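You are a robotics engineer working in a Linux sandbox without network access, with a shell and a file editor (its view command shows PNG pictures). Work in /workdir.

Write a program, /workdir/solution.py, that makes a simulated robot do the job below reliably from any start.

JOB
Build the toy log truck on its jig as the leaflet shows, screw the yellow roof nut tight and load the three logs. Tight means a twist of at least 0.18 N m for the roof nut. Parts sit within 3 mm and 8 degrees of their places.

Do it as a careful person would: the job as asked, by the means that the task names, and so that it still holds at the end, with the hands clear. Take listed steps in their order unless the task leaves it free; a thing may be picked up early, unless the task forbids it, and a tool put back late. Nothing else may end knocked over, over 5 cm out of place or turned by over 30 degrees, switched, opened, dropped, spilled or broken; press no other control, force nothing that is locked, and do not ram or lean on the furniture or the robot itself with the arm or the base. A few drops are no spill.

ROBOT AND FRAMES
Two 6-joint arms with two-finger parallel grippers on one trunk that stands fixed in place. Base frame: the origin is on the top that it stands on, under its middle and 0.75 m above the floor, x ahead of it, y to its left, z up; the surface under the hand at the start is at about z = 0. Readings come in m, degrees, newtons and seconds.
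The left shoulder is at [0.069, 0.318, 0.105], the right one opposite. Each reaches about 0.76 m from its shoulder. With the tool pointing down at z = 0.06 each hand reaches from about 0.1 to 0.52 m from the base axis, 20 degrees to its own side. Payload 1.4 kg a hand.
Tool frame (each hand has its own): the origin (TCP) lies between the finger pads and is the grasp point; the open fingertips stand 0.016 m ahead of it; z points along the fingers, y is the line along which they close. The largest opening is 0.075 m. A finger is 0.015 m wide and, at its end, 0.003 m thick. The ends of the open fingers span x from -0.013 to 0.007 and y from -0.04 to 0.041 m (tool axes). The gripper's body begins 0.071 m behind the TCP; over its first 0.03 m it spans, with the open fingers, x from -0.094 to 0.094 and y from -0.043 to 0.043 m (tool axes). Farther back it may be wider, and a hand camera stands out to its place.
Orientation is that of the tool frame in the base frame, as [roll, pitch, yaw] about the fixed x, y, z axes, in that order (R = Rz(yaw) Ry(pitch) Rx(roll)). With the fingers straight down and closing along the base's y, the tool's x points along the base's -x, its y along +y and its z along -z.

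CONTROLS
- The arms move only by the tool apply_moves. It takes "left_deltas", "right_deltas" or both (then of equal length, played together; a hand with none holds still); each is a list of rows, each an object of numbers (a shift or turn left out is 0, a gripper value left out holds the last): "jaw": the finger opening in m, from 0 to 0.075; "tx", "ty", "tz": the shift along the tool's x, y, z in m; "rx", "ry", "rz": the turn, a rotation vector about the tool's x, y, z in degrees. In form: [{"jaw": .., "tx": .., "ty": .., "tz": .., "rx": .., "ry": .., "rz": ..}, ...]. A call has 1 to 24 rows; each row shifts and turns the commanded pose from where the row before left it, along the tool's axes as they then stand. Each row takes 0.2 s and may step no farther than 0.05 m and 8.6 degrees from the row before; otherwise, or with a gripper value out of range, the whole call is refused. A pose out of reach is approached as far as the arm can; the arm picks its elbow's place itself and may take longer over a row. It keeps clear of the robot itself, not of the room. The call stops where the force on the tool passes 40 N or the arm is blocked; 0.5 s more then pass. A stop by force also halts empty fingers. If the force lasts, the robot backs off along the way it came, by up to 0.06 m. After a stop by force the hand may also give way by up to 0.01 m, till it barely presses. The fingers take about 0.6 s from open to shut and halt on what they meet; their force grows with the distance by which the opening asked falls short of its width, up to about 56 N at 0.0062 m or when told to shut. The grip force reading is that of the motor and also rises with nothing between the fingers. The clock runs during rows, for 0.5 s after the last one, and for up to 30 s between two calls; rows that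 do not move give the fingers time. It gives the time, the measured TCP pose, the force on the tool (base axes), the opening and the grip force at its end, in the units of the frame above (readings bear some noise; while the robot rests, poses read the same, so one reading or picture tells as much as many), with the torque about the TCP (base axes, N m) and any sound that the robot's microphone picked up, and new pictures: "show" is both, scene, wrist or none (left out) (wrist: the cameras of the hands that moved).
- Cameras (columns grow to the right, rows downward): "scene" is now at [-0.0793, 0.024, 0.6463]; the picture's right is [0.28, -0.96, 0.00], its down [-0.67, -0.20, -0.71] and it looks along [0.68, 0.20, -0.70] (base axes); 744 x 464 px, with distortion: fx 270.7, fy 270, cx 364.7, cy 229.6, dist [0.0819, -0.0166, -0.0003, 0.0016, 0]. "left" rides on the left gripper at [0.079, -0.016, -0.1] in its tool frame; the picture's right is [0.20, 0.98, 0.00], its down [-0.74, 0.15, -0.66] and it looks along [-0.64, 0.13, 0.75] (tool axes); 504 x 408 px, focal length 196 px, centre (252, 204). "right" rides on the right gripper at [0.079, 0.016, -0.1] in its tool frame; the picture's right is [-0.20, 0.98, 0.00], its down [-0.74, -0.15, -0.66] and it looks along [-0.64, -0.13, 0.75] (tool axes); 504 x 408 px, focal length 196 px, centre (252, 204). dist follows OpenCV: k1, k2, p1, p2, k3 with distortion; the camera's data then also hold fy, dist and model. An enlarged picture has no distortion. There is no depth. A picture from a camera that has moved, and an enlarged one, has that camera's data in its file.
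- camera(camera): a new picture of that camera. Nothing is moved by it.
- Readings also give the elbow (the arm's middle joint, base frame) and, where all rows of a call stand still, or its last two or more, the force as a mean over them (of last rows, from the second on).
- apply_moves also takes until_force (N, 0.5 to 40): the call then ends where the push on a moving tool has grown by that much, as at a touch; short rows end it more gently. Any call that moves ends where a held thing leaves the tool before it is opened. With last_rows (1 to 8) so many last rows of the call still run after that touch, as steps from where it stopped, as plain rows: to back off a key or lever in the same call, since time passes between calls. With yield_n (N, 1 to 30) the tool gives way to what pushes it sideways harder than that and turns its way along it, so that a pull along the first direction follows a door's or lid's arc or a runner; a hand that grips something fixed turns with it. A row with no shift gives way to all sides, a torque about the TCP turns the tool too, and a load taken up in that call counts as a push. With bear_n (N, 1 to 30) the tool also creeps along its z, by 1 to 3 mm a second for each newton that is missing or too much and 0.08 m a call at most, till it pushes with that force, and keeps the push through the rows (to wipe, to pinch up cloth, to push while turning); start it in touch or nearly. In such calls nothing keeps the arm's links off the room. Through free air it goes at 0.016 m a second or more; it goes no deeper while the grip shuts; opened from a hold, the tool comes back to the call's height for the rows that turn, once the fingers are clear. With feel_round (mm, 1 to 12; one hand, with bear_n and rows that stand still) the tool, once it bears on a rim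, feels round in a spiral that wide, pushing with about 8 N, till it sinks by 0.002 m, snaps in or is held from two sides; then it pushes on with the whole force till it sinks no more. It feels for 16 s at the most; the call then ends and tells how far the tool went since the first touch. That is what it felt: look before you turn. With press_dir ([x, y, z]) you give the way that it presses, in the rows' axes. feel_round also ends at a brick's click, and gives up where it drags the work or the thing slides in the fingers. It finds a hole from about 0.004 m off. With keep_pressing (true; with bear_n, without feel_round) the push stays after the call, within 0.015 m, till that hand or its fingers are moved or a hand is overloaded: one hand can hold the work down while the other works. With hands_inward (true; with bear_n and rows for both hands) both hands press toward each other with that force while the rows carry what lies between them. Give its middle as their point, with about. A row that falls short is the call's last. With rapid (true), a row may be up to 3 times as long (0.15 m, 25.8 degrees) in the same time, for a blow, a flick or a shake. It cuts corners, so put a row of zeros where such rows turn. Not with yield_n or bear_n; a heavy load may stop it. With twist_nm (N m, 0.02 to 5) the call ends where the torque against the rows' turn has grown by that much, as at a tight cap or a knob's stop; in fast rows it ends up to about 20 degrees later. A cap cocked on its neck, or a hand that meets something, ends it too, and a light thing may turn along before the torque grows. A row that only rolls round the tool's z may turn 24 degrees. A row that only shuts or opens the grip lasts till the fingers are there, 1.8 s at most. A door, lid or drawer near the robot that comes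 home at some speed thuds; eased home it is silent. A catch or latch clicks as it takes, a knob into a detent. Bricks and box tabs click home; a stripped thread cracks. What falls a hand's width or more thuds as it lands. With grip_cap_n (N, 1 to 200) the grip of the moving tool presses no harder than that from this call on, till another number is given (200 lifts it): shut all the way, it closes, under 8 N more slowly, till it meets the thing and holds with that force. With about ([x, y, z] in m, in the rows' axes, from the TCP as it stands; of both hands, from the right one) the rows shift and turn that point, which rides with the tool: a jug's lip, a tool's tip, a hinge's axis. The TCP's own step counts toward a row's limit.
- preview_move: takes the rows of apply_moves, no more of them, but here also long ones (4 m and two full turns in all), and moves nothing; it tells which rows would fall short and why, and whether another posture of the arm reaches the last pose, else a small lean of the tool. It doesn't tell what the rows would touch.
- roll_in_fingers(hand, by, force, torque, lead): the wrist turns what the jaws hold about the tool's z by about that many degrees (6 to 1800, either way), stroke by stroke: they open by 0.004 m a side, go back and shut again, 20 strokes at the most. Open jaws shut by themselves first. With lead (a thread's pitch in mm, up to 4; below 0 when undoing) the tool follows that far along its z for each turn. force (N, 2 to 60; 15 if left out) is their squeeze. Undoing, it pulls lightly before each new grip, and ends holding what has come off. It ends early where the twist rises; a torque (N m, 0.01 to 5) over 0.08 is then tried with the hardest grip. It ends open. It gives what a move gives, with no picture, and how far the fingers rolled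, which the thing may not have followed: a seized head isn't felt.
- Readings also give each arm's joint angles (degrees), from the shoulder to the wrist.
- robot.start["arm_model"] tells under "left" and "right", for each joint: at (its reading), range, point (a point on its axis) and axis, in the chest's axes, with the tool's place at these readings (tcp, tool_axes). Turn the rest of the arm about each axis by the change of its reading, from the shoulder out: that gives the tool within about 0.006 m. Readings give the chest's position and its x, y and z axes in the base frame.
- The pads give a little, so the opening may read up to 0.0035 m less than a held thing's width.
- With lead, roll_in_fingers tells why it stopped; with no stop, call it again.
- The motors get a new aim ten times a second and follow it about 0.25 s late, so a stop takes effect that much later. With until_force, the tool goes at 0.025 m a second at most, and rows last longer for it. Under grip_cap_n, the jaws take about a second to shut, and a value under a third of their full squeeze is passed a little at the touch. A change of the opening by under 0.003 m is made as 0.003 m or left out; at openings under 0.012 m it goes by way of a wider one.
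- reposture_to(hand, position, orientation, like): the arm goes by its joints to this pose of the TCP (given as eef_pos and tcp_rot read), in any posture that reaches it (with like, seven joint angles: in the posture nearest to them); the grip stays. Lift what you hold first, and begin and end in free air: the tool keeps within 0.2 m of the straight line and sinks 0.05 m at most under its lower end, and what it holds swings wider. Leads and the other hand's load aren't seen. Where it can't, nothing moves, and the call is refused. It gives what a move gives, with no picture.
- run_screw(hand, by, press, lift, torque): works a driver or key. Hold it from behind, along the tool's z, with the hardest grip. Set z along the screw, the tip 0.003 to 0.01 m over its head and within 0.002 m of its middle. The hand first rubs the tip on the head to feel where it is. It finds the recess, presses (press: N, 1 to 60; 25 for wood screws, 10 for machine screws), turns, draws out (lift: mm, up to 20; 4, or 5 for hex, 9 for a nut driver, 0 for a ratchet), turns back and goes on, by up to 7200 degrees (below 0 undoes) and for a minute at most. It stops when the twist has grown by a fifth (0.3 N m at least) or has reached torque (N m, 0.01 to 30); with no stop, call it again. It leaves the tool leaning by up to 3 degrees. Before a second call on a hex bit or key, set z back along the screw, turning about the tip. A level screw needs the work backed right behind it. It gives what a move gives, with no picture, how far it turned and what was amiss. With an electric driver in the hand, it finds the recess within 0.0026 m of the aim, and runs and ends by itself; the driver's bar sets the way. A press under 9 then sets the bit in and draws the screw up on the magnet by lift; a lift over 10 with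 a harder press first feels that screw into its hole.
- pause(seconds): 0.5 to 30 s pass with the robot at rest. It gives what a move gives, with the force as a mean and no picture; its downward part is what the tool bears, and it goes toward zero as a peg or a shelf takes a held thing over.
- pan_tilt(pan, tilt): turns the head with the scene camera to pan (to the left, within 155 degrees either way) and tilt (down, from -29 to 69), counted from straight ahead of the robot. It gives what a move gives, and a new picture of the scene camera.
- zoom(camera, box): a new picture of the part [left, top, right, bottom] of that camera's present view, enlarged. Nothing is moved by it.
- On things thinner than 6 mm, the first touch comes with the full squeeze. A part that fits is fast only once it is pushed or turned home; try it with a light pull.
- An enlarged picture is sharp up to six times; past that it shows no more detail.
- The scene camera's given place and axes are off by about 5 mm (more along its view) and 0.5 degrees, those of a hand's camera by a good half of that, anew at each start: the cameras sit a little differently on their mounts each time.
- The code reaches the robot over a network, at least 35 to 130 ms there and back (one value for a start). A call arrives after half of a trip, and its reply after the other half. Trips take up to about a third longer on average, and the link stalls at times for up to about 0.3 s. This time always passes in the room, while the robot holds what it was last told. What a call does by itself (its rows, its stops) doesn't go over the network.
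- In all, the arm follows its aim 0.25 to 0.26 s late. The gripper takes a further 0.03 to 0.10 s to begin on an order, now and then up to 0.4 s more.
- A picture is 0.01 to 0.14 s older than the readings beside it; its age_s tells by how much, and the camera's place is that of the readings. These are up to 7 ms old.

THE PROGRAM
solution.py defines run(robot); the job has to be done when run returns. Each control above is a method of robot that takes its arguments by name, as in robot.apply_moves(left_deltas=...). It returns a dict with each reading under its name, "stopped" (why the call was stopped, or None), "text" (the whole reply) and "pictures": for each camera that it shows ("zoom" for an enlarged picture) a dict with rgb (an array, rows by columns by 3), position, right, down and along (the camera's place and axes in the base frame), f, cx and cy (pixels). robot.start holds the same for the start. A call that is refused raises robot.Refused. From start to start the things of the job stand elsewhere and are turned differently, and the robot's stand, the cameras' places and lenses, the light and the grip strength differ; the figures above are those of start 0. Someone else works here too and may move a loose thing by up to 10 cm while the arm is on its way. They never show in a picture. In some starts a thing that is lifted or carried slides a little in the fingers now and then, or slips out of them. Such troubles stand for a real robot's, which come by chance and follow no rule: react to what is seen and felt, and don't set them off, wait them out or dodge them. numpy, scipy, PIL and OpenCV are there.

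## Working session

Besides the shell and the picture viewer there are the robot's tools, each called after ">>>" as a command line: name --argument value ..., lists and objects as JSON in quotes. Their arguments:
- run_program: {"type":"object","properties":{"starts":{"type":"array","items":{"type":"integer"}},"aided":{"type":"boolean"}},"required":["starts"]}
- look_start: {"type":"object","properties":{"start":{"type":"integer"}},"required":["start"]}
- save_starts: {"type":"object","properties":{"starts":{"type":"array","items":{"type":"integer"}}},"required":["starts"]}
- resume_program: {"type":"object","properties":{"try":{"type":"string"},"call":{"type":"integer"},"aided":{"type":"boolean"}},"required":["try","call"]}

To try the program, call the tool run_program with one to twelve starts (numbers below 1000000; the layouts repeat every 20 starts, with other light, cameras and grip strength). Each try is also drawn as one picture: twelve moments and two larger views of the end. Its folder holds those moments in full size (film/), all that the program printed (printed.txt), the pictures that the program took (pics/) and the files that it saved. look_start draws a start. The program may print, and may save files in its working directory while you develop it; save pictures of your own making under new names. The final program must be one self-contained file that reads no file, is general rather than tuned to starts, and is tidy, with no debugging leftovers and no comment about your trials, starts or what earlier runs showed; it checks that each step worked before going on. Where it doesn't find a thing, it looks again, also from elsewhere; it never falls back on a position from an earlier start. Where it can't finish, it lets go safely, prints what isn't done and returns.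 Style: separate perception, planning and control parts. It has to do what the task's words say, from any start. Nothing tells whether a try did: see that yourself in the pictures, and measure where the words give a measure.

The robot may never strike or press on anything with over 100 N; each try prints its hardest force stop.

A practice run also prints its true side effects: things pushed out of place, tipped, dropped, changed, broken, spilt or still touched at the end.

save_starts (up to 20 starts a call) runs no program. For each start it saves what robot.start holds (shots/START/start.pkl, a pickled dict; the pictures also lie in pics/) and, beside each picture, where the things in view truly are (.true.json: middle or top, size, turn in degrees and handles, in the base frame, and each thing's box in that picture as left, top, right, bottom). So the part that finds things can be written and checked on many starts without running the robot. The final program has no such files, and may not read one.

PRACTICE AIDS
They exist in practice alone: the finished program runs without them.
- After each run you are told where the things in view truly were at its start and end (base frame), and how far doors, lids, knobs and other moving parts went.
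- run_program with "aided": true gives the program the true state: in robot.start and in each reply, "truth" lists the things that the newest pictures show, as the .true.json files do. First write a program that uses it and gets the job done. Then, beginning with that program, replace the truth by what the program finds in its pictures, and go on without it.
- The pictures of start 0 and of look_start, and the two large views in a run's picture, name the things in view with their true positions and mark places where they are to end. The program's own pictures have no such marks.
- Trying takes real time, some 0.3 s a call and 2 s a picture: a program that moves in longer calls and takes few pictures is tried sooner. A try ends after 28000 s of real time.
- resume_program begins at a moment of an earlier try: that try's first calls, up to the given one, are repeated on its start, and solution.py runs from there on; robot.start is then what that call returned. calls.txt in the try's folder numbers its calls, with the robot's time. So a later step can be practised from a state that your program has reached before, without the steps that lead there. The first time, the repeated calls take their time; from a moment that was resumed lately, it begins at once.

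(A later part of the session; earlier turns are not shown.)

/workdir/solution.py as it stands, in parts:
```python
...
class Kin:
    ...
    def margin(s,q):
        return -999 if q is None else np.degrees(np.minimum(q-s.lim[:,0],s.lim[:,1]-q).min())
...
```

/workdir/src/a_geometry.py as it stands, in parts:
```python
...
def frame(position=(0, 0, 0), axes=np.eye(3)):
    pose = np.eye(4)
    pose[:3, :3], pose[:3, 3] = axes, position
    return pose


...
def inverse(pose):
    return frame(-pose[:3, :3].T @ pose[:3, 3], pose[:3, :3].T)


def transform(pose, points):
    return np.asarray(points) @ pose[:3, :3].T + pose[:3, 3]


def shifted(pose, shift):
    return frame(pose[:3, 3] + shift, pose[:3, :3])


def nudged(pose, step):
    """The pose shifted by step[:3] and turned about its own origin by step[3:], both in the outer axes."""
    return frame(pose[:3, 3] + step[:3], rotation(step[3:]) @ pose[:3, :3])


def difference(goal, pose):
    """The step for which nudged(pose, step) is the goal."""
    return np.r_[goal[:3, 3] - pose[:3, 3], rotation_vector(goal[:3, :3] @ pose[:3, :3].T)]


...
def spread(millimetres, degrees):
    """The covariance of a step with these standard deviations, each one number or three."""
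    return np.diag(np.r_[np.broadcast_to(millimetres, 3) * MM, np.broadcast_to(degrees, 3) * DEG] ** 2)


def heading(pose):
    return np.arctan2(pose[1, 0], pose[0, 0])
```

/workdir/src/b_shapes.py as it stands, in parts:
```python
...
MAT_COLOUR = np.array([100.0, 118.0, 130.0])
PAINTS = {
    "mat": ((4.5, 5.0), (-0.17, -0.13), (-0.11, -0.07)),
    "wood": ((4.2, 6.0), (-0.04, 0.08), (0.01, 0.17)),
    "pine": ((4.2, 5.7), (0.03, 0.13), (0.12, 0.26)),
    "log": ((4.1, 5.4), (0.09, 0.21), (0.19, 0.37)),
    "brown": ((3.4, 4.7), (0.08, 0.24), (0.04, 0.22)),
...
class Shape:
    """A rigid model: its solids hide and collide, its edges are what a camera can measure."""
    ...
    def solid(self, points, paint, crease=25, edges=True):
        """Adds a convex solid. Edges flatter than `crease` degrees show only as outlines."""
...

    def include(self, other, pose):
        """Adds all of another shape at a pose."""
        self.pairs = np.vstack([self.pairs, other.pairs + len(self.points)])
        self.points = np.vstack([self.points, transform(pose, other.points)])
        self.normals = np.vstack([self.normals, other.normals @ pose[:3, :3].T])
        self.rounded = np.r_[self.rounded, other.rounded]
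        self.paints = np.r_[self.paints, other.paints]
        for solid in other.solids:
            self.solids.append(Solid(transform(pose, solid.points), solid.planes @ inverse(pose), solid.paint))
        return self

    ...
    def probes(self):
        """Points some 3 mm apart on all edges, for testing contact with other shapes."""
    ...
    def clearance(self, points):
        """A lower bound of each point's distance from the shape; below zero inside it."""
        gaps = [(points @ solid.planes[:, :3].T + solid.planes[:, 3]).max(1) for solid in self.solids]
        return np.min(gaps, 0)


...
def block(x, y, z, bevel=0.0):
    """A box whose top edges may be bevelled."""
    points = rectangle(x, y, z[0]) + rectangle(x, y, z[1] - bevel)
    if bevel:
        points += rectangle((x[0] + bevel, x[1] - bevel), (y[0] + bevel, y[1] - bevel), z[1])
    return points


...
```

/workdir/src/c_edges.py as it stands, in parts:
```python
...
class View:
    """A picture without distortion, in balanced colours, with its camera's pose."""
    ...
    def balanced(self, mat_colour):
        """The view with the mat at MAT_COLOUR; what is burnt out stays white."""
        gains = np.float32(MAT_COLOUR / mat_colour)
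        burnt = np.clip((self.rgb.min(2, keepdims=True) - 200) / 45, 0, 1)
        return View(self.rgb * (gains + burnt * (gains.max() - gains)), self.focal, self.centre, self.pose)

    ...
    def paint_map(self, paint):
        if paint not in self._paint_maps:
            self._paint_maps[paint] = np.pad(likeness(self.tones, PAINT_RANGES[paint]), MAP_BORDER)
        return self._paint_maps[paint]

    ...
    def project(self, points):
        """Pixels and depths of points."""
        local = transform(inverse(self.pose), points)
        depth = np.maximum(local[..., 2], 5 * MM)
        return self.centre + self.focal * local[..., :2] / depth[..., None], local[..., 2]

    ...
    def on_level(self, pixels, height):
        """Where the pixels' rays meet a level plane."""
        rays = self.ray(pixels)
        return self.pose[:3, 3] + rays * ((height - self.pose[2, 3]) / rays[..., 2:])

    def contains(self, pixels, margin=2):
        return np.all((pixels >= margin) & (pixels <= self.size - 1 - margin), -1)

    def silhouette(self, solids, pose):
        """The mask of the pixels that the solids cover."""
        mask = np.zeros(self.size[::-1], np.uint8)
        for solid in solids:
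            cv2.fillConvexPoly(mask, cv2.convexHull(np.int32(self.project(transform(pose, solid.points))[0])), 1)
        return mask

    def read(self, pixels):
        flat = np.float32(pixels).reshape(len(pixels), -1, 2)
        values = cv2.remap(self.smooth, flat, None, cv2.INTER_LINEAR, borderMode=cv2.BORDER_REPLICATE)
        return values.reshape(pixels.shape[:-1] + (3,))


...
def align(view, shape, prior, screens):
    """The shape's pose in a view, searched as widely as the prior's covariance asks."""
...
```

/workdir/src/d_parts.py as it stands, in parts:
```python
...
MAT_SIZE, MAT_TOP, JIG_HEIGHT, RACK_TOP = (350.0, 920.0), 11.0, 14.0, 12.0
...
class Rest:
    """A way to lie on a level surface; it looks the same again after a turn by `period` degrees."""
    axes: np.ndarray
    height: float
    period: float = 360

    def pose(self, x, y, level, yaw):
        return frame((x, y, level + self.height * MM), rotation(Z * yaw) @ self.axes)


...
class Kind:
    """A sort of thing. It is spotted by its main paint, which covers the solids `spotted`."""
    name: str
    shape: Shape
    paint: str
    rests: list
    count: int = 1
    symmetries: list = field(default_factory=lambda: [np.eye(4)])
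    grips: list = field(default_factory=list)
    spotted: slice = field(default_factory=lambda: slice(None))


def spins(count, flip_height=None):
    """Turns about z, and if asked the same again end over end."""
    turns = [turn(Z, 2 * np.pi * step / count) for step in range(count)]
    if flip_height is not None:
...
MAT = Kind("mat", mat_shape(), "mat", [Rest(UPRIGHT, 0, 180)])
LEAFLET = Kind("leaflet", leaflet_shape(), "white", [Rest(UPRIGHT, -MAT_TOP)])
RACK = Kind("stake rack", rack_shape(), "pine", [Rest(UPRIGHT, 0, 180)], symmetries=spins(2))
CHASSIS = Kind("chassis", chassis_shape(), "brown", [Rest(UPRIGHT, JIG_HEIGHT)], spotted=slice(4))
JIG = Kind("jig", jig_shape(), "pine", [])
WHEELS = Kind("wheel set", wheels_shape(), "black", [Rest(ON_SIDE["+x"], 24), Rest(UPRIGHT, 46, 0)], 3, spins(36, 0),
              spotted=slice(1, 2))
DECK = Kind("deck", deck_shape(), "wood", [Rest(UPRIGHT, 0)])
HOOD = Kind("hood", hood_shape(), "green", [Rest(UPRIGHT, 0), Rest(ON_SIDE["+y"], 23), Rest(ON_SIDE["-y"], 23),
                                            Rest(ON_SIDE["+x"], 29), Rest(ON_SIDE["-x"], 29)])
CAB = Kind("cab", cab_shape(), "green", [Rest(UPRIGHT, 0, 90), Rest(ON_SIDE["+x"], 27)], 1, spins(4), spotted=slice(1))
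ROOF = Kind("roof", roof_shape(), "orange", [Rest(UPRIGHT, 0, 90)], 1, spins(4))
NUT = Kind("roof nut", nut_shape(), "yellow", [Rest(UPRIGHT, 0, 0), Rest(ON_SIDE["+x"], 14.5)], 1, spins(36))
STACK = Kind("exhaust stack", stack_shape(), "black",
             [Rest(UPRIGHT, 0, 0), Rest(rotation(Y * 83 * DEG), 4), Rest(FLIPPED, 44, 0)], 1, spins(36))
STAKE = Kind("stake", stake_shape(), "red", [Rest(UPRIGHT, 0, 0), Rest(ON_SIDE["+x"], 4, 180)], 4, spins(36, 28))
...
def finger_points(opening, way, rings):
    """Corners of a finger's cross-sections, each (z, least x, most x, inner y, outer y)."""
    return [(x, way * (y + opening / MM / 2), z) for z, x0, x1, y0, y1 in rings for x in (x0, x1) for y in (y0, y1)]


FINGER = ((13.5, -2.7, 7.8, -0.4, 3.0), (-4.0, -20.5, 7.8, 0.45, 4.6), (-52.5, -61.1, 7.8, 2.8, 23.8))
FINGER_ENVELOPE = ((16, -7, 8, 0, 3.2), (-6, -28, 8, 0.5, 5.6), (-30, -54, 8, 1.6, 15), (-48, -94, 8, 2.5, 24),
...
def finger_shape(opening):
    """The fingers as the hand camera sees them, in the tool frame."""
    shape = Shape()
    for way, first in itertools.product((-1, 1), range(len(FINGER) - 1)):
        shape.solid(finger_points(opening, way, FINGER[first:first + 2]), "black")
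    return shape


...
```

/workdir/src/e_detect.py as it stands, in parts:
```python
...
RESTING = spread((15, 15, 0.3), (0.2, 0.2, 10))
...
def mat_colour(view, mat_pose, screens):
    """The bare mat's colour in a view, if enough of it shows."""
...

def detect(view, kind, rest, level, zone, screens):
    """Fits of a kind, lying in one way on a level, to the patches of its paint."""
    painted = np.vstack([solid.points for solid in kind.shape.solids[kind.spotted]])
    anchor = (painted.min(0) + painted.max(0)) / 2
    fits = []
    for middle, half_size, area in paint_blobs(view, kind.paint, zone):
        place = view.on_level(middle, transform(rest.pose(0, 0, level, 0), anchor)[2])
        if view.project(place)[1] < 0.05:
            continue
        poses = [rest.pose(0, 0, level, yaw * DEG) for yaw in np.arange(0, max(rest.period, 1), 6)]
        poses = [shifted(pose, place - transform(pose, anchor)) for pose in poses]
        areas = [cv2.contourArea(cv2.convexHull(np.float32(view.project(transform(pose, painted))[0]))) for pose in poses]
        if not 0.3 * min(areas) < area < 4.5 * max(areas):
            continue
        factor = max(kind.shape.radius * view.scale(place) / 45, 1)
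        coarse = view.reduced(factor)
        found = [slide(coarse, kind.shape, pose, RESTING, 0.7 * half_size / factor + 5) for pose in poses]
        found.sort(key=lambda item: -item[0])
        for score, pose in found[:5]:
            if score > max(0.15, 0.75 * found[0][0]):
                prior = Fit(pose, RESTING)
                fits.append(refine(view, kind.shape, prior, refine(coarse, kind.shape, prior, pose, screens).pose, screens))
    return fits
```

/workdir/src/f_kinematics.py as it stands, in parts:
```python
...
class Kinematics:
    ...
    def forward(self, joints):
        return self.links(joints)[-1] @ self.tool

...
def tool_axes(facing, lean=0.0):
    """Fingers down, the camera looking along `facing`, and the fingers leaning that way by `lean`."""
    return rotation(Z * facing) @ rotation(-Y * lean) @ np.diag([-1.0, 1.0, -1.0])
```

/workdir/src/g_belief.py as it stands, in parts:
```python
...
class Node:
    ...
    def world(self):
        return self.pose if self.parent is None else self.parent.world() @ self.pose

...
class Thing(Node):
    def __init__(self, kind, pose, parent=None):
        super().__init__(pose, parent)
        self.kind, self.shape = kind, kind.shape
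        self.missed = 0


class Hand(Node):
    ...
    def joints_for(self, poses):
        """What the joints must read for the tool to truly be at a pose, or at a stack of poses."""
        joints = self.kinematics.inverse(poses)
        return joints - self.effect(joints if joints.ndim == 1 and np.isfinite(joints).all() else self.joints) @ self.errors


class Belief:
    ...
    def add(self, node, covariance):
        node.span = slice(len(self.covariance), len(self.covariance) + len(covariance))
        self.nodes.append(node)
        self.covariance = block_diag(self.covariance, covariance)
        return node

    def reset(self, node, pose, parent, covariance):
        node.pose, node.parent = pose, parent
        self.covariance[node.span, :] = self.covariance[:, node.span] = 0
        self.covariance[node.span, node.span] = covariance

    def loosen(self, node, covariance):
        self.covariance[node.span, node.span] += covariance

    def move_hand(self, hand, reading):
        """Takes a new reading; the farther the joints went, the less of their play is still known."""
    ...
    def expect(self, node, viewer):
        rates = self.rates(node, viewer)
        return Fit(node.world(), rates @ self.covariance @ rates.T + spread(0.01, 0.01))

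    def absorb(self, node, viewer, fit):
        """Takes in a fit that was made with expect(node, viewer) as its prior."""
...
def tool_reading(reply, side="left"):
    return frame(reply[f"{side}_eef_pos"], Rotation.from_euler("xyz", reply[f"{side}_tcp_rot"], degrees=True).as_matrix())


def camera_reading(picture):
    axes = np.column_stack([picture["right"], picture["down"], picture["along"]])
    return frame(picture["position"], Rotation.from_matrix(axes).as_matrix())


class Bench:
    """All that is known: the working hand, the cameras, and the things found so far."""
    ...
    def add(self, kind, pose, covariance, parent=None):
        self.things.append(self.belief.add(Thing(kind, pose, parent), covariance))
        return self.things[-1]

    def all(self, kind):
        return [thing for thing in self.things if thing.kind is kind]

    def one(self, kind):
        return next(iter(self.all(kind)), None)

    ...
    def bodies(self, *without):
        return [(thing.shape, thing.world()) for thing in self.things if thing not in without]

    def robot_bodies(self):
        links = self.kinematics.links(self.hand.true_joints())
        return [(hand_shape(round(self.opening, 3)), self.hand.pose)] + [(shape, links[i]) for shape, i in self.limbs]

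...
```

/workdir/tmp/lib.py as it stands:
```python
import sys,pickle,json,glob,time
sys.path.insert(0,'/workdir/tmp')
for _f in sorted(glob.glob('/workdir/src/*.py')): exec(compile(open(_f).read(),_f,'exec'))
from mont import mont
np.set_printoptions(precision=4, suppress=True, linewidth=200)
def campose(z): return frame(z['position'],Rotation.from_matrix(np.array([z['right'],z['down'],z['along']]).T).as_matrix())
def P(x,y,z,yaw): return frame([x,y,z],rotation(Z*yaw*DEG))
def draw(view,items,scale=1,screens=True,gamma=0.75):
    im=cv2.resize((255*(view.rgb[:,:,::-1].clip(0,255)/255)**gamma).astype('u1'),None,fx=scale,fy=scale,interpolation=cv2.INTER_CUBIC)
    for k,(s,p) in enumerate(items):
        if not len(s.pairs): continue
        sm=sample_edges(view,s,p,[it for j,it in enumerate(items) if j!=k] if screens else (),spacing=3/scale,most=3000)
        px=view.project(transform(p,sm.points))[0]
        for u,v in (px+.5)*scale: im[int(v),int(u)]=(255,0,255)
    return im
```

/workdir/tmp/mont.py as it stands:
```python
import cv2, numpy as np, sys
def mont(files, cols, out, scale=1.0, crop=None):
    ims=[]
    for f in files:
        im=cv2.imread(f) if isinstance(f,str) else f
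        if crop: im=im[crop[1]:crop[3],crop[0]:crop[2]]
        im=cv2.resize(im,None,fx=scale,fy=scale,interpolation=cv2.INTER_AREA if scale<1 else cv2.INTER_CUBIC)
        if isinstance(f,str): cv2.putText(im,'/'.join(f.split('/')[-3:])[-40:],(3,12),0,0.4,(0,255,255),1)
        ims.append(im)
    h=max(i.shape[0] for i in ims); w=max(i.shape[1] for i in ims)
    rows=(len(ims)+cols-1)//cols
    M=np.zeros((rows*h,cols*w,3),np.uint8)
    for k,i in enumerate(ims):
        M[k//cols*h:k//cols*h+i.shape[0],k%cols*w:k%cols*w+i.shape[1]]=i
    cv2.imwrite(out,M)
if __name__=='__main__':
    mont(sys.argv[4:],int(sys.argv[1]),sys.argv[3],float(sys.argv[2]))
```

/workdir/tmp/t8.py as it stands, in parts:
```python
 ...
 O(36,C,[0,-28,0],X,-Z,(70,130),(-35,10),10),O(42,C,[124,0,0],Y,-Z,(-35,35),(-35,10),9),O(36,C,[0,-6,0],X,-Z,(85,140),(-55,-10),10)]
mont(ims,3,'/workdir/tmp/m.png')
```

```bash
cd /workdir && cat > src/h_eyes.py <<'E'


# ======================================================================================================
# Perception: taking pictures and keeping the bench up to date with them
# ======================================================================================================

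CONFIRMED = 0.42
SLIPPED = spread((4, 0.6, 4), (1.5, 7, 1.5))
PUSHED = spread((4, 4, 2), (1.5, 1.5, 4))


def corners(middle, half_size):
    return np.asarray(middle) + np.array(list(itertools.product((-1, 1), repeat=3))) * half_size


def overlap(shape, pose, other, other_pose):
    """How deep two shapes lie in each other; below zero, a lower bound of the gap between them."""
    change = inverse(other_pose) @ pose
    gap = np.linalg.norm(transform(change, shape.middle) - other.middle) - shape.radius - other.radius
    if gap > 0.02:
        return -gap
    return -min(other.clearance(transform(change, shape.probes)).min(),
                shape.clearance(transform(inverse(change), other.probes)).min())


class Eyes:
    def __init__(self, robot, bench):
        self.robot, self.bench, self.belief = robot, bench, bench.belief
        self.lenses = {camera: robot.start["pictures"][camera] for camera in bench.cameras}
        self.mat_colours = {}

    def zoom_box(self, camera, points):
        """The part of the camera's whole picture that holds the points."""
        lens = self.lenses[camera]
        size = np.array(lens["rgb"].shape[1::-1])
        if points is None:
            return [0, 0, *size.tolist()]
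        local = transform(inverse(self.bench.cameras[camera].world()), points)
        local[:, 2] = np.maximum(local[:, 2], 0.6 * np.linalg.norm(local[:, :2], axis=1))
        matrix = np.array([[lens["f"], 0, lens["cx"]], [0, lens.get("fy", lens["f"]), lens["cy"]], [0, 0, 1]])
        pixels = cv2.projectPoints(local, np.zeros(3), np.zeros(3), matrix, np.float64(lens.get("dist", np.zeros(5))))[0]
        low, high = np.clip(pixels.min((0, 1)), 0, size), np.clip(pixels.max((0, 1)), 0, size)
        half = size / 2 * np.clip(((high - low) / size).max(), 1 / 6 if camera == "scene" else 1 / 3.5, 1)
        middle = np.clip((low + high) / 2, half, size - half)
        return [int(value) for value in np.r_[middle - half, middle + half]]

    def picture(self, camera, points=None):
        """A new view in balanced colours, enlarged to the points if any are given."""
        bench = self.bench
        picture = self.robot.zoom(camera=camera, box=self.zoom_box(camera, points))["pictures"]["zoom"]
        if camera == "left":
            self.belief.move_hand(bench.hand, camera_reading(picture) @ inverse(bench.mount))
        view, mat = View.of(picture, bench.cameras[camera].world()), bench.one(MAT)
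        colour = mat and mat_colour(view, mat.pose, self.screens(camera, mat))
        if colour is not None:
            self.mat_colours[camera] = colour
        return view.balanced(self.mat_colours.get(camera, MAT_COLOUR))

    def screens(self, camera, thing=None):
        robot = self.bench.robot_bodies()
        return self.bench.bodies(thing, self.bench.one(MAT)) + (robot if camera == "scene" else robot[:1])

    def aim_head(self, point):
        scene = self.bench.cameras["scene"]
        sight = point - scene.pose[:3, 3]
        tilt = np.clip(np.arctan2(-sight[2], np.hypot(*sight[:2])) / DEG, -29, 69)
        picture = self.robot.pan_tilt(pan=float(np.arctan2(sight[1], sight[0]) / DEG), tilt=float(tilt))["pictures"]["scene"]
        pose = camera_reading(picture) @ inverse(camera_reading(self.lenses["scene"])) @ scene.pose
        self.lenses["scene"] = picture
        self.belief.reset(scene, pose, None, spread(5, 0.5))

    def sight(self, view, camera, thing, doubt=None):
        """Measures a thing in a view. With `doubt` it may also have jumped by about that much."""
        viewer, screens = self.bench.cameras[camera], self.screens(camera, thing)
        view.pose = viewer.world()
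        fit = align(view, thing.shape, self.belief.expect(thing, viewer), screens)
        if doubt is not None and fit.count and fit.support < 0.9 * thing.supports.get(camera, 1):
            before = self.belief.covariance.copy()
            self.belief.loosen(thing, doubt)
            second = align(view, thing.shape, self.belief.expect(thing, viewer), screens)
            if second.count > 20 and second.support > max(fit.support + 0.08, CONFIRMED):
                fit = second
            else:
                self.belief.covariance = before
        if fit.support > CONFIRMED:
            self.belief.absorb(thing, viewer, fit)
            thing.missed, thing.supports[camera] = 0, fit.support
        elif fit.count > 40 and fit.support < 0.25:
            thing.missed += 1
        view.pose = viewer.world()
        return fit

    def look(self, camera, points=None, watched=(), landmarks=5):
        """Takes a picture and measures the watched things and the most prominent others: their fits."""
        view = self.picture(camera, points)
        return self.study(view, camera, watched, landmarks)

    def study(self, view, camera, watched=(), landmarks=5):
        prominence = {}
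        for thing in self.bench.things:
            if thing.kind not in (JIG, LEAFLET) and not thing.missed:
                pixels, depths = view.project(transform(thing.world(), thing.shape.probes[::4]))
                prominence[thing] = np.sum((view.contains(pixels) & (depths > 0)) / depths ** 2) / (1 + 9 * (thing.kind is MAT))
        others = sorted((thing for thing in prominence if prominence[thing] and thing not in watched), key=prominence.get)
        fits = {}
        for thing in sorted([*others[::-1][:landmarks], *watched], key=lambda thing: -prominence.get(thing, 0)):
            doubt = None if thing not in watched else SLIPPED if thing.parent is self.bench.hand else PUSHED
            fits[thing] = self.sight(view, camera, thing, doubt)
        return fits

    def calibrate_mount(self):
        """Finds where the hand camera sits from the outline of the empty fingers."""
        bench, camera = self.bench, self.bench.cameras["left"]
        shape = finger_shape(bench.opening)
        view = self.picture("left", transform(bench.hand.pose, shape.points))
        fit = align(view, shape, self.belief.expect(bench.hand, camera), ())
        if fit.support > CONFIRMED:
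            self.belief.absorb(bench.hand, camera, fit)
        return fit.support > CONFIRMED

    def find_mat(self):
        """Finds the mat and turns the head to it."""
        for _ in range(2):
            found = find_mat(self.picture("scene"))
            if found is None:
                return False
            self.aim_head(found[0][:3, 3])
        self.mat_colours["scene"] = found[1]
        self.bench.add(MAT, found[0], spread((8, 8, 0.1), (0.02, 0.02, 1.5)))
        self.look("scene")
        return True

    def find_leaflet(self):
        """Looks for the leaflet behind the mat."""
        view, mat = self.picture("scene"), self.bench.one(MAT)
        places = [mat.pose @ frame((MAT_SIZE[0] * MM / 2 + 0.03, y, 0)) for y in np.arange(-0.4, 0.45, 0.1)]
        priors = [Fit(pose, spread((20, 35, 0.3), (0.2, 0.2, 2))) for pose in places]
        best = max((align(view, LEAFLET.shape, prior, self.screens("scene")) for prior in priors), key=lambda fit: fit.support)
        if best.support > CONFIRMED:
            self.bench.add(LEAFLET, best.pose, spread(3, 0.5))

    def candidates(self, view, camera, kind):
        """(score, fit) for each place in a view where a thing of this kind may lie."""
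        bench, screens = self.bench, self.screens(camera)
        rim = Shape().solid(block(*np.outer(np.add(MAT_SIZE, 40), (-0.5, 0.5)), (0, 40)), "mat")
        zone = view.silhouette(rim.solids, bench.one(MAT).pose) | (camera == "left" or kind.paint not in ("wood", "pine"))
        found = []
        for rest in kind.rests:
            for fit in detect(view, kind, rest, bench.level, zone, screens):
                whole = view.contains(view.project(transform(fit.pose, kind.shape.points))[0]).mean()
                painted = paint_cover(view, kind, fit.pose)
                found.append((fit.support * whole * min(painted / 0.6, 1) * fit.count / (fit.count + 3) - rest.rarity, fit))
        return found

    def is_free(self, kind, pose):
        return all(overlap(kind.shape, pose, other.shape, other.world()) < 4.5 * MM for other in self.bench.things
                   if other.kind is not MAT and (kind, other.kind) != (STAKE, RACK))

    def adopt(self, views, camera, kind, least_score):
        """Adds the best-looking things of a kind to the bench, as far as some are missing."""
        bench = self.bench
        found = [(*candidate, view) for view in views for candidate in self.candidates(view, camera, kind)]
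        for score, fit, view in sorted(found, key=lambda item: -item[0]):
            if score > least_score and len(bench.all(kind)) < kind.count and self.is_free(kind, fit.pose):
                thing = bench.add(kind, fit.pose, RESTING)
                if kind is CHASSIS:
                    bench.add(JIG, np.eye(4), spread(1, 0.5), thing)
                self.sight(view, camera, thing)

    def survey(self, kinds, least_score=0.5):
        """Searches the mat and its surroundings, through the scene camera, for missing things of these kinds."""
        mat = self.bench.one(MAT)
        views = [self.picture("scene", transform(mat.pose, corners((0, y, 0.02), (0.23, 0.2, 0.02))))
                 for y in np.linspace(-0.33, 0.33, 4)]
        for view in views:
            self.study(view, "scene")
        for kind in kinds:
            for view in views:
                view.pose = self.bench.cameras["scene"].world()
            if len(self.bench.all(kind)) < kind.count:
                self.adopt(views, "scene", kind, least_score)
E
python - <<'E'
p='/workdir/src/e_detect.py'; s=open(p).read()
s=s.replace('''def detect(view, kind, rest, level, zone, screens):
    """Fits of a kind, lying in one way on a level, to the patches of its paint."""''','''def paint_cover(view, kind, pose):
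    """The share of a thing's silhouette that has its paint."""
    mask = view.silhouette(kind.shape.solids[kind.spotted], pose) > 0
    likely = view.paint_map(list(PAINTS).index(kind.paint))[MAP_BORDER:-MAP_BORDER, MAP_BORDER:-MAP_BORDER]
    return likely[mask].sum() / max(mask.sum(), 1)


def detect(view, kind, rest, level_at, zone, screens):
    """Fits of a kind, lying in one way on the mat or the table, to the patches of its paint."""''')
s=s.replace('''        place = view.on_level(middle, transform(rest.pose(0, 0, level, 0), anchor)[2])
        if view.project(place)[1] < 0.05:
            continue
''','''        height = transform(rest.pose(0, 0, 0, 0), anchor)[2]
        level = level_at(view.on_level(middle, height + MAT_TOP * MM / 2))
        place = view.on_level(middle, height + level)
        if not 0.05 < view.project(place)[1] < 1.3:
            continue
''')
open(p,'w').write(s)
p='/workdir/src/g_belief.py'; s=open(p).read()
s=s.replace("        self.missed = 0\n","        self.missed, self.supports = 0, {}\n")
open(p,'w').write(s)
p='/workdir/src/d_parts.py'; s=open(p).read()
s=s.replace("    period: float = 360\n","    period: float = 360\n    rarity: float = 0.0\n")
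s=s.replace('''    spotted: slice = field(default_factory=lambda: slice(None))
''','''    spotted: slice = field(default_factory=lambda: slice(None))

    def __post_init__(self):
        for rest in self.rests[1:]:
            rest.rarity = 0.08
''')
s=s.replace('''FINGER = ((13.5, -2.7, 7.8, -0.4, 3.0), (-4.0, -20.5, 7.8, 0.45, 4.6), (-52.5, -61.1, 7.8, 2.8, 23.8))''','''FINGER = ((13.5, -2.7, 7.8, -0.4, 3.0), (-4.0, -20.5, 7.8, 0.45, 4.6), (-52.5, -61.1, 7.8, 2.8, 23.8))''')
s=s.replace('''        shape.solid(finger_points(opening, way, FINGER[first:first + 2]), "black")
    return shape
''','''        shape.solid(finger_points(opening, way, FINGER[first:first + 2]), "black", crease=180)
    lengthwise = np.ptp(shape.points[shape.pairs, 2], axis=1) > 0
    shape.keep_edges(lengthwise | (shape.points[shape.pairs[:, 0], 2] > 0))
    return shape
''')
open(p,'w').write(s)
p='/workdir/src/b_shapes.py'; s=open(p).read()
s=s.replace('''    def include(self, other, pose):''','''    def keep_edges(self, keep):
        self.pairs, self.normals = self.pairs[keep], self.normals[keep]
        self.rounded, self.paints = self.rounded[keep], self.paints[keep]

    def include(self, other, pose):''')
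open(p,'w').write(s)
E
cat > src/j_arm.py <<'E'


# ======================================================================================================
# Control: the working arm
# ======================================================================================================

class Blocked(Exception):
    """A move was stopped or fell short."""


class Arm:
    """Brings the true hand to poses. `aim` is the commanded pose, which the soft joints trail."""
    FRICTION = np.array([0.25, 0.25, 0.25, 0.4, 0.4, 0.4]) * DEG

    def __init__(self, robot, bench):
        self.robot, self.bench, self.hand, self.kinematics = robot, bench, bench.hand, bench.kinematics
        self.reply, self.aim = robot.start, tool_reading(robot.start)

    def _note(self, reply):
        self.reply, self.bench.opening = reply, reply["left_width"]
        self.bench.belief.move_hand(self.hand, tool_reading(reply))

    def _rows(self, aims):
        rows, last = [], self.aim
        for aim in aims:
            step = difference(aim, last)
            count = int(max(np.linalg.norm(step[:3]) / 0.045, np.linalg.norm(step[3:]) / (8 * DEG))) + 1
            for _ in range(count):
                local = step.reshape(2, 3) @ last[:3, :3] / count
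                rows.append(dict(zip(("tx", "ty", "tz", "rx", "ry", "rz"), np.r_[local[0], local[1] / DEG].tolist())))
                last = nudged(last, step / count)
        return rows

    def _play(self, joint_aims, **options):
        """Commands the joints through a series of angles."""
        aims = [self.kinematics.forward(joints) for joints in joint_aims]
        rows = self._rows(aims)
        for first in range(0, len(rows), 24):
            self._note(self.robot.apply_moves(left_deltas=rows[first:first + 24], **options))
            if self.reply["stopped"] or "out of reach" in self.reply["text"]:
                self.aim = tool_reading(self.reply)
                raise Blocked(self.reply["stopped"] or "out of reach")
        self.aim = aims[-1]

    def lead(self):
        """How far each joint's command lies beyond its reading."""
        return self.kinematics.inverse(self.aim) - self.hand.joints

    def follow(self, poses):
        """Moves along true hand poses in one go."""
        lead = self.lead()
        self._play([self.hand.joints_for(pose) + lead for pose in poses])

    def jaw(self, opening, **options):
        self._note(self.robot.apply_moves(left_deltas=[{"jaw": float(np.clip(opening, 0, 0.075))}], **options))
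E
cat > build.sh <<'E'
#!/bin/sh
# ./build.sh            -> final solution.py ;  ./build.sh tmp/x.py ... -> with dev hooks appended
cd /workdir && cat src/*.py "$@" > solution.py && python -m py_compile solution.py && rm -rf __pycache__ && wc -l solution.py
E
chmod +x build.sh
cat > tmp/hook.py <<'E'


# ---- dev hook -------------------------------------------------------------------------------------
import pickle, time, traceback
np.set_printoptions(precision=2, suppress=True, linewidth=220)
LOG = []; MOVES = []; T0 = time.time(); STATE = {}
def say(*a): print(f"[{STATE.get('t', 0):6.1f} c{STATE.get('n', 0)}]", *a, flush=True)
def mm(step): return np.r_[step[:3] / MM, step[3:] / DEG].round(1).tolist()
def snap(bench): return dict(things=[(t.kind.name, t.world().copy(), t.parent is bench.hand) for t in bench.things], hand=bench.hand.pose.copy(), opening=bench.opening, joints=bench.hand.joints.copy(), errors=bench.hand.errors.copy(), mount=bench.cameras['left'].pose.copy(), scene=bench.cameras['scene'].pose.copy())
_picture = Eyes.picture
def picture(self, camera, points=None):
    v = _picture(self, camera, points); STATE['bench'] = self.bench
    v.log = dict(i=len(LOG), camera=camera, jpg=cv2.imencode('.jpg', v.rgb.clip(0, 255).astype('u1')[:, :, ::-1], [1, 96, cv2.IMWRITE_JPEG_SAMPLING_FACTOR, cv2.IMWRITE_JPEG_SAMPLING_FACTOR_444])[1], focal=v.focal, centre=v.centre, before=snap(self.bench), pose0=v.pose, pose=v.pose, after=snap(self.bench), fits=[], tag=STATE.get('tag', ''), call=STATE.get('n', 0))
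    LOG.append(v.log); return v
Eyes.picture = picture
_sight = Eyes.sight
def sight(self, view, camera, thing, doubt=None):
    prior = self.belief.expect(thing, self.bench.cameras[camera])
    f = _sight(self, view, camera, thing, doubt)
    view.log['fits'].append((thing.kind.name, f.support, f.count, difference(f.pose, prior.pose), np.sqrt(np.diag(prior.spread)), np.sqrt(np.diag(f.spread))))
    view.log.update(pose=view.pose, after=snap(self.bench)); return f
Eyes.sight = sight
_study = Eyes.study
def study(self, view, camera, *a, **k):
    fits = _study(self, view, camera, *a, **k)
    say(f"  v{view.log['i']} {camera} f{view.focal:.0f}", '; '.join(f"{n[:5]} {s:.2f}/{c} d{np.linalg.norm(d[:3]) / MM:.1f},{np.linalg.norm(d[3:]) / DEG:.1f}" for n, s, c, d, _, _ in view.log['fits'] if c))
    return fits
Eyes.study = study
_note = Arm._note
def note(self, reply):
    _note(self, reply); STATE['t'] = reply.get('time', 0)
Arm._note = note
_play = Arm._play
def play(self, joint_aims, **k):
    q0 = self.hand.joints.copy(); a0 = self.kinematics.inverse(self.aim)
    try: _play(self, joint_aims, **k)
    except Blocked: say('BLOCKED', self.reply['text'][:300]); raise
    MOVES.append(dict(q0=q0, a0=a0, aims=np.array(joint_aims), q=self.hand.joints.copy(), force=self.reply['left_force'], moment=self.reply['left_moment'], tag=STATE.get('tag', ''), t=STATE['t']))
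Arm._play = play
class Counting:
    def __init__(s, r): s._r = r; s.start = r.start; s.Refused = r.Refused
    def __getattr__(s, n):
        f = getattr(s._r, n)
        def call(**k):
            STATE['n'] = STATE.get('n', 0) + 1
            r = f(**k)
            if 'truth' in r and r['truth']: STATE['truth'] = r['truth']
            if 'sound' in r.get('text', '').lower() or 'hear' in r.get('text', '').lower(): say('SOUND', [l for l in r['text'].split('\n') if 'sound' in l.lower() or 'hear' in l.lower()])
            return r
        return call
def guarded(main):
    def run(robot):
        try: main(Counting(robot))
        except Exception: traceback.print_exc(); print(traceback.format_exc())
        finally:
            pickle.dump(dict(log=LOG, moves=MOVES), open('log.pkl', 'wb')); print(f'cpu {time.process_time():.0f}s wall {time.time() - T0:.0f}s calls', STATE.get('n'), 'pics', len(LOG))
    return run
def report(bench):
    for t in bench.things:
        p = t.world(); say('   ', t.kind.name, (transform(p, t.shape.middle) / MM).round(1), f'yaw {heading(p) / DEG:.1f} z-axis', p[:3, 2])
E
cat > tmp/e1.py <<'E'
def main(robot):
    bench = Bench(robot.start); eyes = Eyes(robot, bench); arm = Arm(robot, bench); k = bench.kinematics
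    def pol(a, r, z, f=None, lean=15): return frame([.06 + r * np.cos(a * DEG), .3 + r * np.sin(a * DEG), z], tool_axes((a if f is None else f) * DEG, lean * DEG))
    def go(p):
        q0, q1 = k.inverse(bench.hand.pose), k.inverse(p); assert k.margin(q1) > .03, q1 / DEG
        n = int(np.abs(q1 - q0).max() / (5 * DEG)) + 2
        arm.follow([k.forward(q0 + (q1 - q0) * s) for s in np.linspace(0, 1, n)[1:]])
    p = bench.hand.pose; a0 = np.arctan2(p[1, 3] - .3, p[0, 3] - .06) / DEG
    arm.follow([shifted(p, Z * .03)]); go(pol(a0, .33, .21, lean=18)); go(pol(75, .33, .21, lean=18))
    say('mat', eyes.find_mat()); eyes.find_leaflet()
    kinds = (CHASSIS, RACK, CAB, DECK, WHEELS, HOOD, ROOF, NUT, STACK, STAKE, LOG_KIND)
    eyes.survey(kinds); say([t.kind.name for t in bench.things])
    for w in (.075, .025):
        arm.jaw(w); say('mount', eyes.calibrate_mount(), mm(difference(bench.cameras['left'].pose, bench.mount)))
    arm.jaw(.075)
    for a in (45, 5, -40):
        go(pol(a, .33, .21, lean=18)); eyes.look('left', landmarks=9); say(bench.hand.errors / DEG)
    eyes.survey(kinds); report(bench)
    for a, r, z, f, l in ((-40, .3, .15, -90, 0), (-10, .25, .17, -80, 5), (10, .25, .17, 80, 5), (50, .3, .14, 0, 0), (50, .3, .14, 120, 0), (45, .45, .15, 45, 20), (10, .22, .19, 10, 10), (-30, .42, .15, -30, 20)):
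        go(pol(a, r, z, f, l)); eyes.look('left', landmarks=9); say(bench.hand.errors / DEG)
    report(bench)
run = guarded(main)
E
sed -i 's/LOG = \[\]/VIEWS = []/; s/len(LOG)/len(VIEWS)/g; s/LOG.append/VIEWS.append/; s/log=LOG/log=VIEWS/' tmp/hook.py; sed -i 's/LOG_KIND/LOG/' tmp/e1.py
./build.sh tmp/hook.py tmp/e1.py
```

```text
1418 solution.py
```

>>> run_program --starts '[7]'

```text
start 7: the program ran to its end; ended at 75 s after 45 calls; force stops 0; side effects: none; picture: runs/008_start7/film.png
truly, at the start (base frame, m): wheel set middle [0.262, 0.529, 0.035], turned -90.0 degrees; wheel set middle [0.262, 0.614, 0.035], turned -90.0 degrees; wheel set middle [0.262, 0.699, 0.035], turned -90.0 degrees; truck deck middle [0.377, 0.631, 0.019], turned -90.0 degrees; truck cab middle [0.449, 0.315, 0.043], turned -159.0 degrees; truck hood middle [0.456, 0.652, 0.025], turned -22.0 degrees; cab roof middle [0.492, 0.75, 0.019], turned 10.0 degrees; exhaust stack middle [0.444, -0.023, 0.033], turned -21.0 degrees; load stake middle [0.247, 0.08, 0.039], turned -90.0 degrees; load stake middle [0.297, 0.08, 0.039], turned -90.0 degrees; load stake middle [0.347, 0.08, 0.039], turned -90.0 degrees; load stake middle [0.397, 0.08, 0.039], turned -90.0 degrees; toy log middle [0.267, -0.032, 0.02], turned -153.0 degrees; toy log middle [0.337, -0.032, 0.02], turned -153.0 degrees; toy log middle [0.407, -0.032, 0.02], turned -151.0 degrees; roof nut middle [0.156, 0.166, 0.014], turned -99.0 degrees
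truly, at the end (base frame, m): wheel set middle [0.262, 0.529, 0.035], turned -90.0 degrees; wheel set middle [0.262, 0.614, 0.035], turned -90.0 degrees; wheel set middle [0.262, 0.699, 0.035], turned -90.0 degrees; truck deck middle [0.377, 0.631, 0.019], turned -90.0 degrees; truck cab middle [0.449, 0.315, 0.043], turned -159.0 degrees; truck hood middle [0.456, 0.652, 0.025], turned -22.0 degrees; cab roof middle [0.492, 0.75, 0.019], turned 10.0 degrees; exhaust stack middle [0.444, -0.023, 0.033], turned -21.0 degrees; load stake middle [0.247, 0.08, 0.039], turned -90.0 degrees; load stake middle [0.297, 0.08, 0.039], turned -90.0 degrees; load stake middle [0.347, 0.08, 0.039], turned -90.0 degrees; load stake middle [0.397, 0.08, 0.039], turned -90.0 degrees; toy log middle [0.267, -0.032, 0.02], turned -153.0 degrees; toy log middle [0.337, -0.032, 0.02], turned -153.0 degrees; toy log middle [0.407, -0.032, 0.02], turned -151.0 degrees; roof nut middle [0.156, 0.166, 0.014], turned -99.0 degrees
1 1.   0.  ]
[  45.1 c28]     log [337.3 -39.9  20. ] yaw -91.4 z-axis [ 0.01  1.   -0.  ]
[  48.1 c30]   v17 left f196 
[  48.1 c30] [0. 0. 0. 0. 0. 0. 0. 0. 0. 0. 0. 0. 0. 0. 0. 0. 0. 0.]
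[  50.0 c32]   v18 left f196 
[  50.0 c32] [0. 0. 0. 0. 0. 0. 0. 0. 0. 0. 0. 0. 0. 0. 0. 0. 0. 0.]
[  56.5 c35]   v19 left f196 
[  56.5 c35] [0. 0. 0. 0. 0. 0. 0. 0. 0. 0. 0. 0. 0. 0. 0. 0. 0. 0.]
[  61.6 c37]   v20 left f196 
[  61.6 c37] [0. 0. 0. 0. 0. 0. 0. 0. 0. 0. 0. 0. 0. 0. 0. 0. 0. 0.]
[  66.7 c39]   v21 left f196 
[  66.7 c39] [0. 0. 0. 0. 0. 0. 0. 0. 0. 0. 0. 0. 0. 0. 0. 0. 0. 0.]
[  70.0 c41]   v22 left f196 
[  70.0 c41] [0. 0. 0. 0. 0. 0. 0. 0. 0. 0. 0. 0. 0. 0. 0. 0. 0. 0.]
[  72.5 c43]   v23 left f196 
[  72.5 c43] [0. 0. 0. 0. 0. 0. 0. 0. 0. 0. 0. 0. 0. 0. 0. 0. 0. 0.]
[  74.8 c45]   v24 left f196 
[  74.8 c45] [0. 0. 0. 0. 0. 0. 0. 0. 0. 0. 0. 0. 0. 0. 0. 0. 0. 0.]
[  74.8 c45]     mat [355.5 321.5   5.5] yaw -0.5 z-axis [-0.  0.  1.]
[  74.8 c45]     leaflet [649.9 502.3 131.1] yaw -0.6 z-axis [-0. -0.  1.]
[  74.8 c45]     chassis [346.  323.5  79.5] yaw -90.6 z-axis [0. 0. 1.]
[  74.8 c45]     jig [345.9 323.4  23.5] yaw -90.6 z-axis [0. 0. 1.]
[  74.8 c45]     stake rack [349.7  71.8  17. ] yaw -0.4 z-axis [-0. -0.  1.]
[  74.8 c45]     cab [452.5 305.9  44. ] yaw 20.8 z-axis [ 0. -0.  1.]
[  74.8 c45]     deck [383.1 622.1  19.9] yaw -90.5 z-axis [-0.  0.  1.]
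[  74.8 c45]     wheel set [267.8 522.2  35. ] yaw 177.2 z-axis [-1.    0.04  0.  ]
[  74.8 c45]     wheel set [267.6 521.2  35. ] yaw 179.8 z-axis [-1.    0.02  0.  ]
[  74.8 c45]     wheel set [267.5 521.1  35. ] yaw 173.6 z-axis [-1.    0.01  0.  ]
[  74.8 c45]     hood [462.7 642.4  26.1] yaw -23.1 z-axis [0. 0. 1.]
[  74.8 c45]     roof [499.3 740.7  19.4] yaw 8.9 z-axis [-0.  0.  1.]
[  74.8 c45]     roof nut [159.6 158.3  14.5] yaw -159.7 z-axis [ 0.99 -0.17 -0.  ]
[  74.8 c45]     exhaust stack [444.8 -32.2  33. ] yaw 0.0 z-axis [-0. -0.  1.]
[  74.8 c45]     stake [398.  71.  39.] yaw -0.1 z-axis [-0. -0.  1.]
[  74.8 c45]     stake [298.1  72.   39. ] yaw 1.3 z-axis [0. 0. 1.]
[  74.8 c45]     stake [248.1  72.2  39. ] yaw -0.1 z-axis [-0. -0.  1.]
[  74.8 c45]     stake [346.3  71.3  39. ] yaw -0.1 z-axis [-0. -0.  1.]
[  74.8 c45]     log [406.8 -40.4  20. ] yaw -94.6 z-axis [ 0.02  1.   -0.  ]
[  74.8 c45]     log [266.1 -39.3  20. ] yaw 166.2 z-axis [0.01 1.   0.  ]
[  74.8 c45]     log [337.3 -39.9  20. ] yaw -91.4 z-axis [ 0.01  1.   -0.  ]
cpu 28s wall 84s calls 45 pics 25
```

```bash
cd /workdir && head -22 runs/008_start7/printed.txt | cut -c1-260
sed -i "s|^def say.*|OUT = open('log.txt', 'w')\ndef say(*a): print(f\"[{STATE.get('t', 0):6.1f} c{STATE.get('n', 0)}]\", *a, file=OUT, flush=True)|" tmp/hook.py
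cat > tmp/show.py <<'E'
# show.py RUN cols scale idx...   (idx: n, nb = before fit, nr = raw)
exec(open('/workdir/tmp/lib.py').read())
KINDS={k.name:k for k in list(globals().values()) if isinstance(k,Kind)}
def load(run): return pickle.load(open(glob.glob(f'/workdir/runs/{run}*/log.pkl')[0],'rb'))
def view_of(e,when='after'): return View(np.float32(cv2.imdecode(e['jpg'],1)[:,:,::-1]),e['focal'],e['centre'],e['pose'] if when=='after' else e['pose0'])
def render(e,mode,scale):
    when='before' if mode=='b' else 'after'; v=view_of(e,when); s=e[when]
    items=[(KINDS[n].shape,p) for n,p,h in s['things']]+[(finger_shape(s['opening']),s['hand'])]
    im=draw(v,[] if mode=='r' else items,scale)
    cv2.putText(im,f"{e['i']}{mode} {e['tag']} c{e['call']}",(3,14),0,0.5,(0,255,255),1); return im
if __name__=='__main__' and len(sys.argv)>4:
    L=load(sys.argv[1])['log']; ims=[]
    for a in sys.argv[4:]:
        mode=a[-1] if a[-1] in 'br' else ''; ims.append(render(L[int(a.rstrip('br'))],mode,float(sys.argv[3])))
    mont(ims,int(sys.argv[2]),'/workdir/tmp/m.png')
E
python tmp/show.py 008 3 1 2 5 8 9 10 11b 11 12 13
```

```text
[   5.9 c8]   v2 scene f282 mat 0.72/168 d6.0,0.6
[   5.9 c8] mat True
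[   5.9 c13]   v4 scene f543 mat 0.90/257 d0.8,0.1
[   5.9 c13]   v5 scene f672 mat 0.83/325 d0.3,0.0
[   5.9 c13]   v6 scene f811 mat 0.80/220 d0.4,0.0
[   5.9 c13]   v7 scene f952 mat 0.72/121 d0.0,0.0
[   5.9 c13] ['mat', 'leaflet', 'chassis', 'jig', 'stake rack', 'cab', 'deck', 'wheel set', 'wheel set', 'wheel set', 'hood', 'roof', 'roof nut', 'exhaust stack', 'stake', 'stake', 'stake', 'stake', 'log', 'log', 'log']
[  35.4 c15] mount True [-2.2, -0.0, 0.8, -0.1, 0.2, -0.2]
[  36.8 c17] mount False [-2.2, -0.0, 0.8, -0.1, 0.2, -0.2]
[  39.8 c20]   v10 left f196 
[  39.8 c20] [0. 0. 0. 0. 0. 0. 0. 0. 0. 0. 0. 0. 0. 0. 0. 0. 0. 0.]
[  42.3 c22]   v11 left f196 
[  42.3 c22] [0. 0. 0. 0. 0. 0. 0. 0. 0. 0. 0. 0. 0. 0. 0. 0. 0. 0.]
[  45.1 c24]   v12 left f196 
[  45.1 c24] [0. 0. 0. 0. 0. 0. 0. 0. 0. 0. 0. 0. 0. 0. 0. 0. 0. 0.]
[  45.1 c28]   v13 scene f543 log 0.74/73 d0.1,0.0; log 0.72/68 d0.1,0.4; log 0.61/65 d0.4,0.1; chass 0.72/214 d0.1,0.0
[  45.1 c28]   v14 scene f672 log 0.65/90 d0.1,0.0; log 0.70/85 d0.2,0.2; log 0.60/80 d0.3,0.1; chass 0.70/217 d0.1,0.0
[  45.1 c28]   v15 scene f811 chass 0.68/220 d0.0,0.0; cab 0.92/61 d0.2,0.3
[  45.1 c28]   v16 scene f946 chass 0.72/164 d0.1,0.0; deck 0.90/32 d0.1,0.1
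[  45.1 c28]     mat [355.5 321.5   5.5] yaw -0.5 z-axis [-0.  0.  1.]
[  45.1 c28]     leaflet [649.9 502.3 131.1] yaw -0.6 z-axis [-0. -0.  1.]
[  45.1 c28]     chassis [346.  323.5  79.5] yaw -90.6 z-axis [0. 0. 1.]
```

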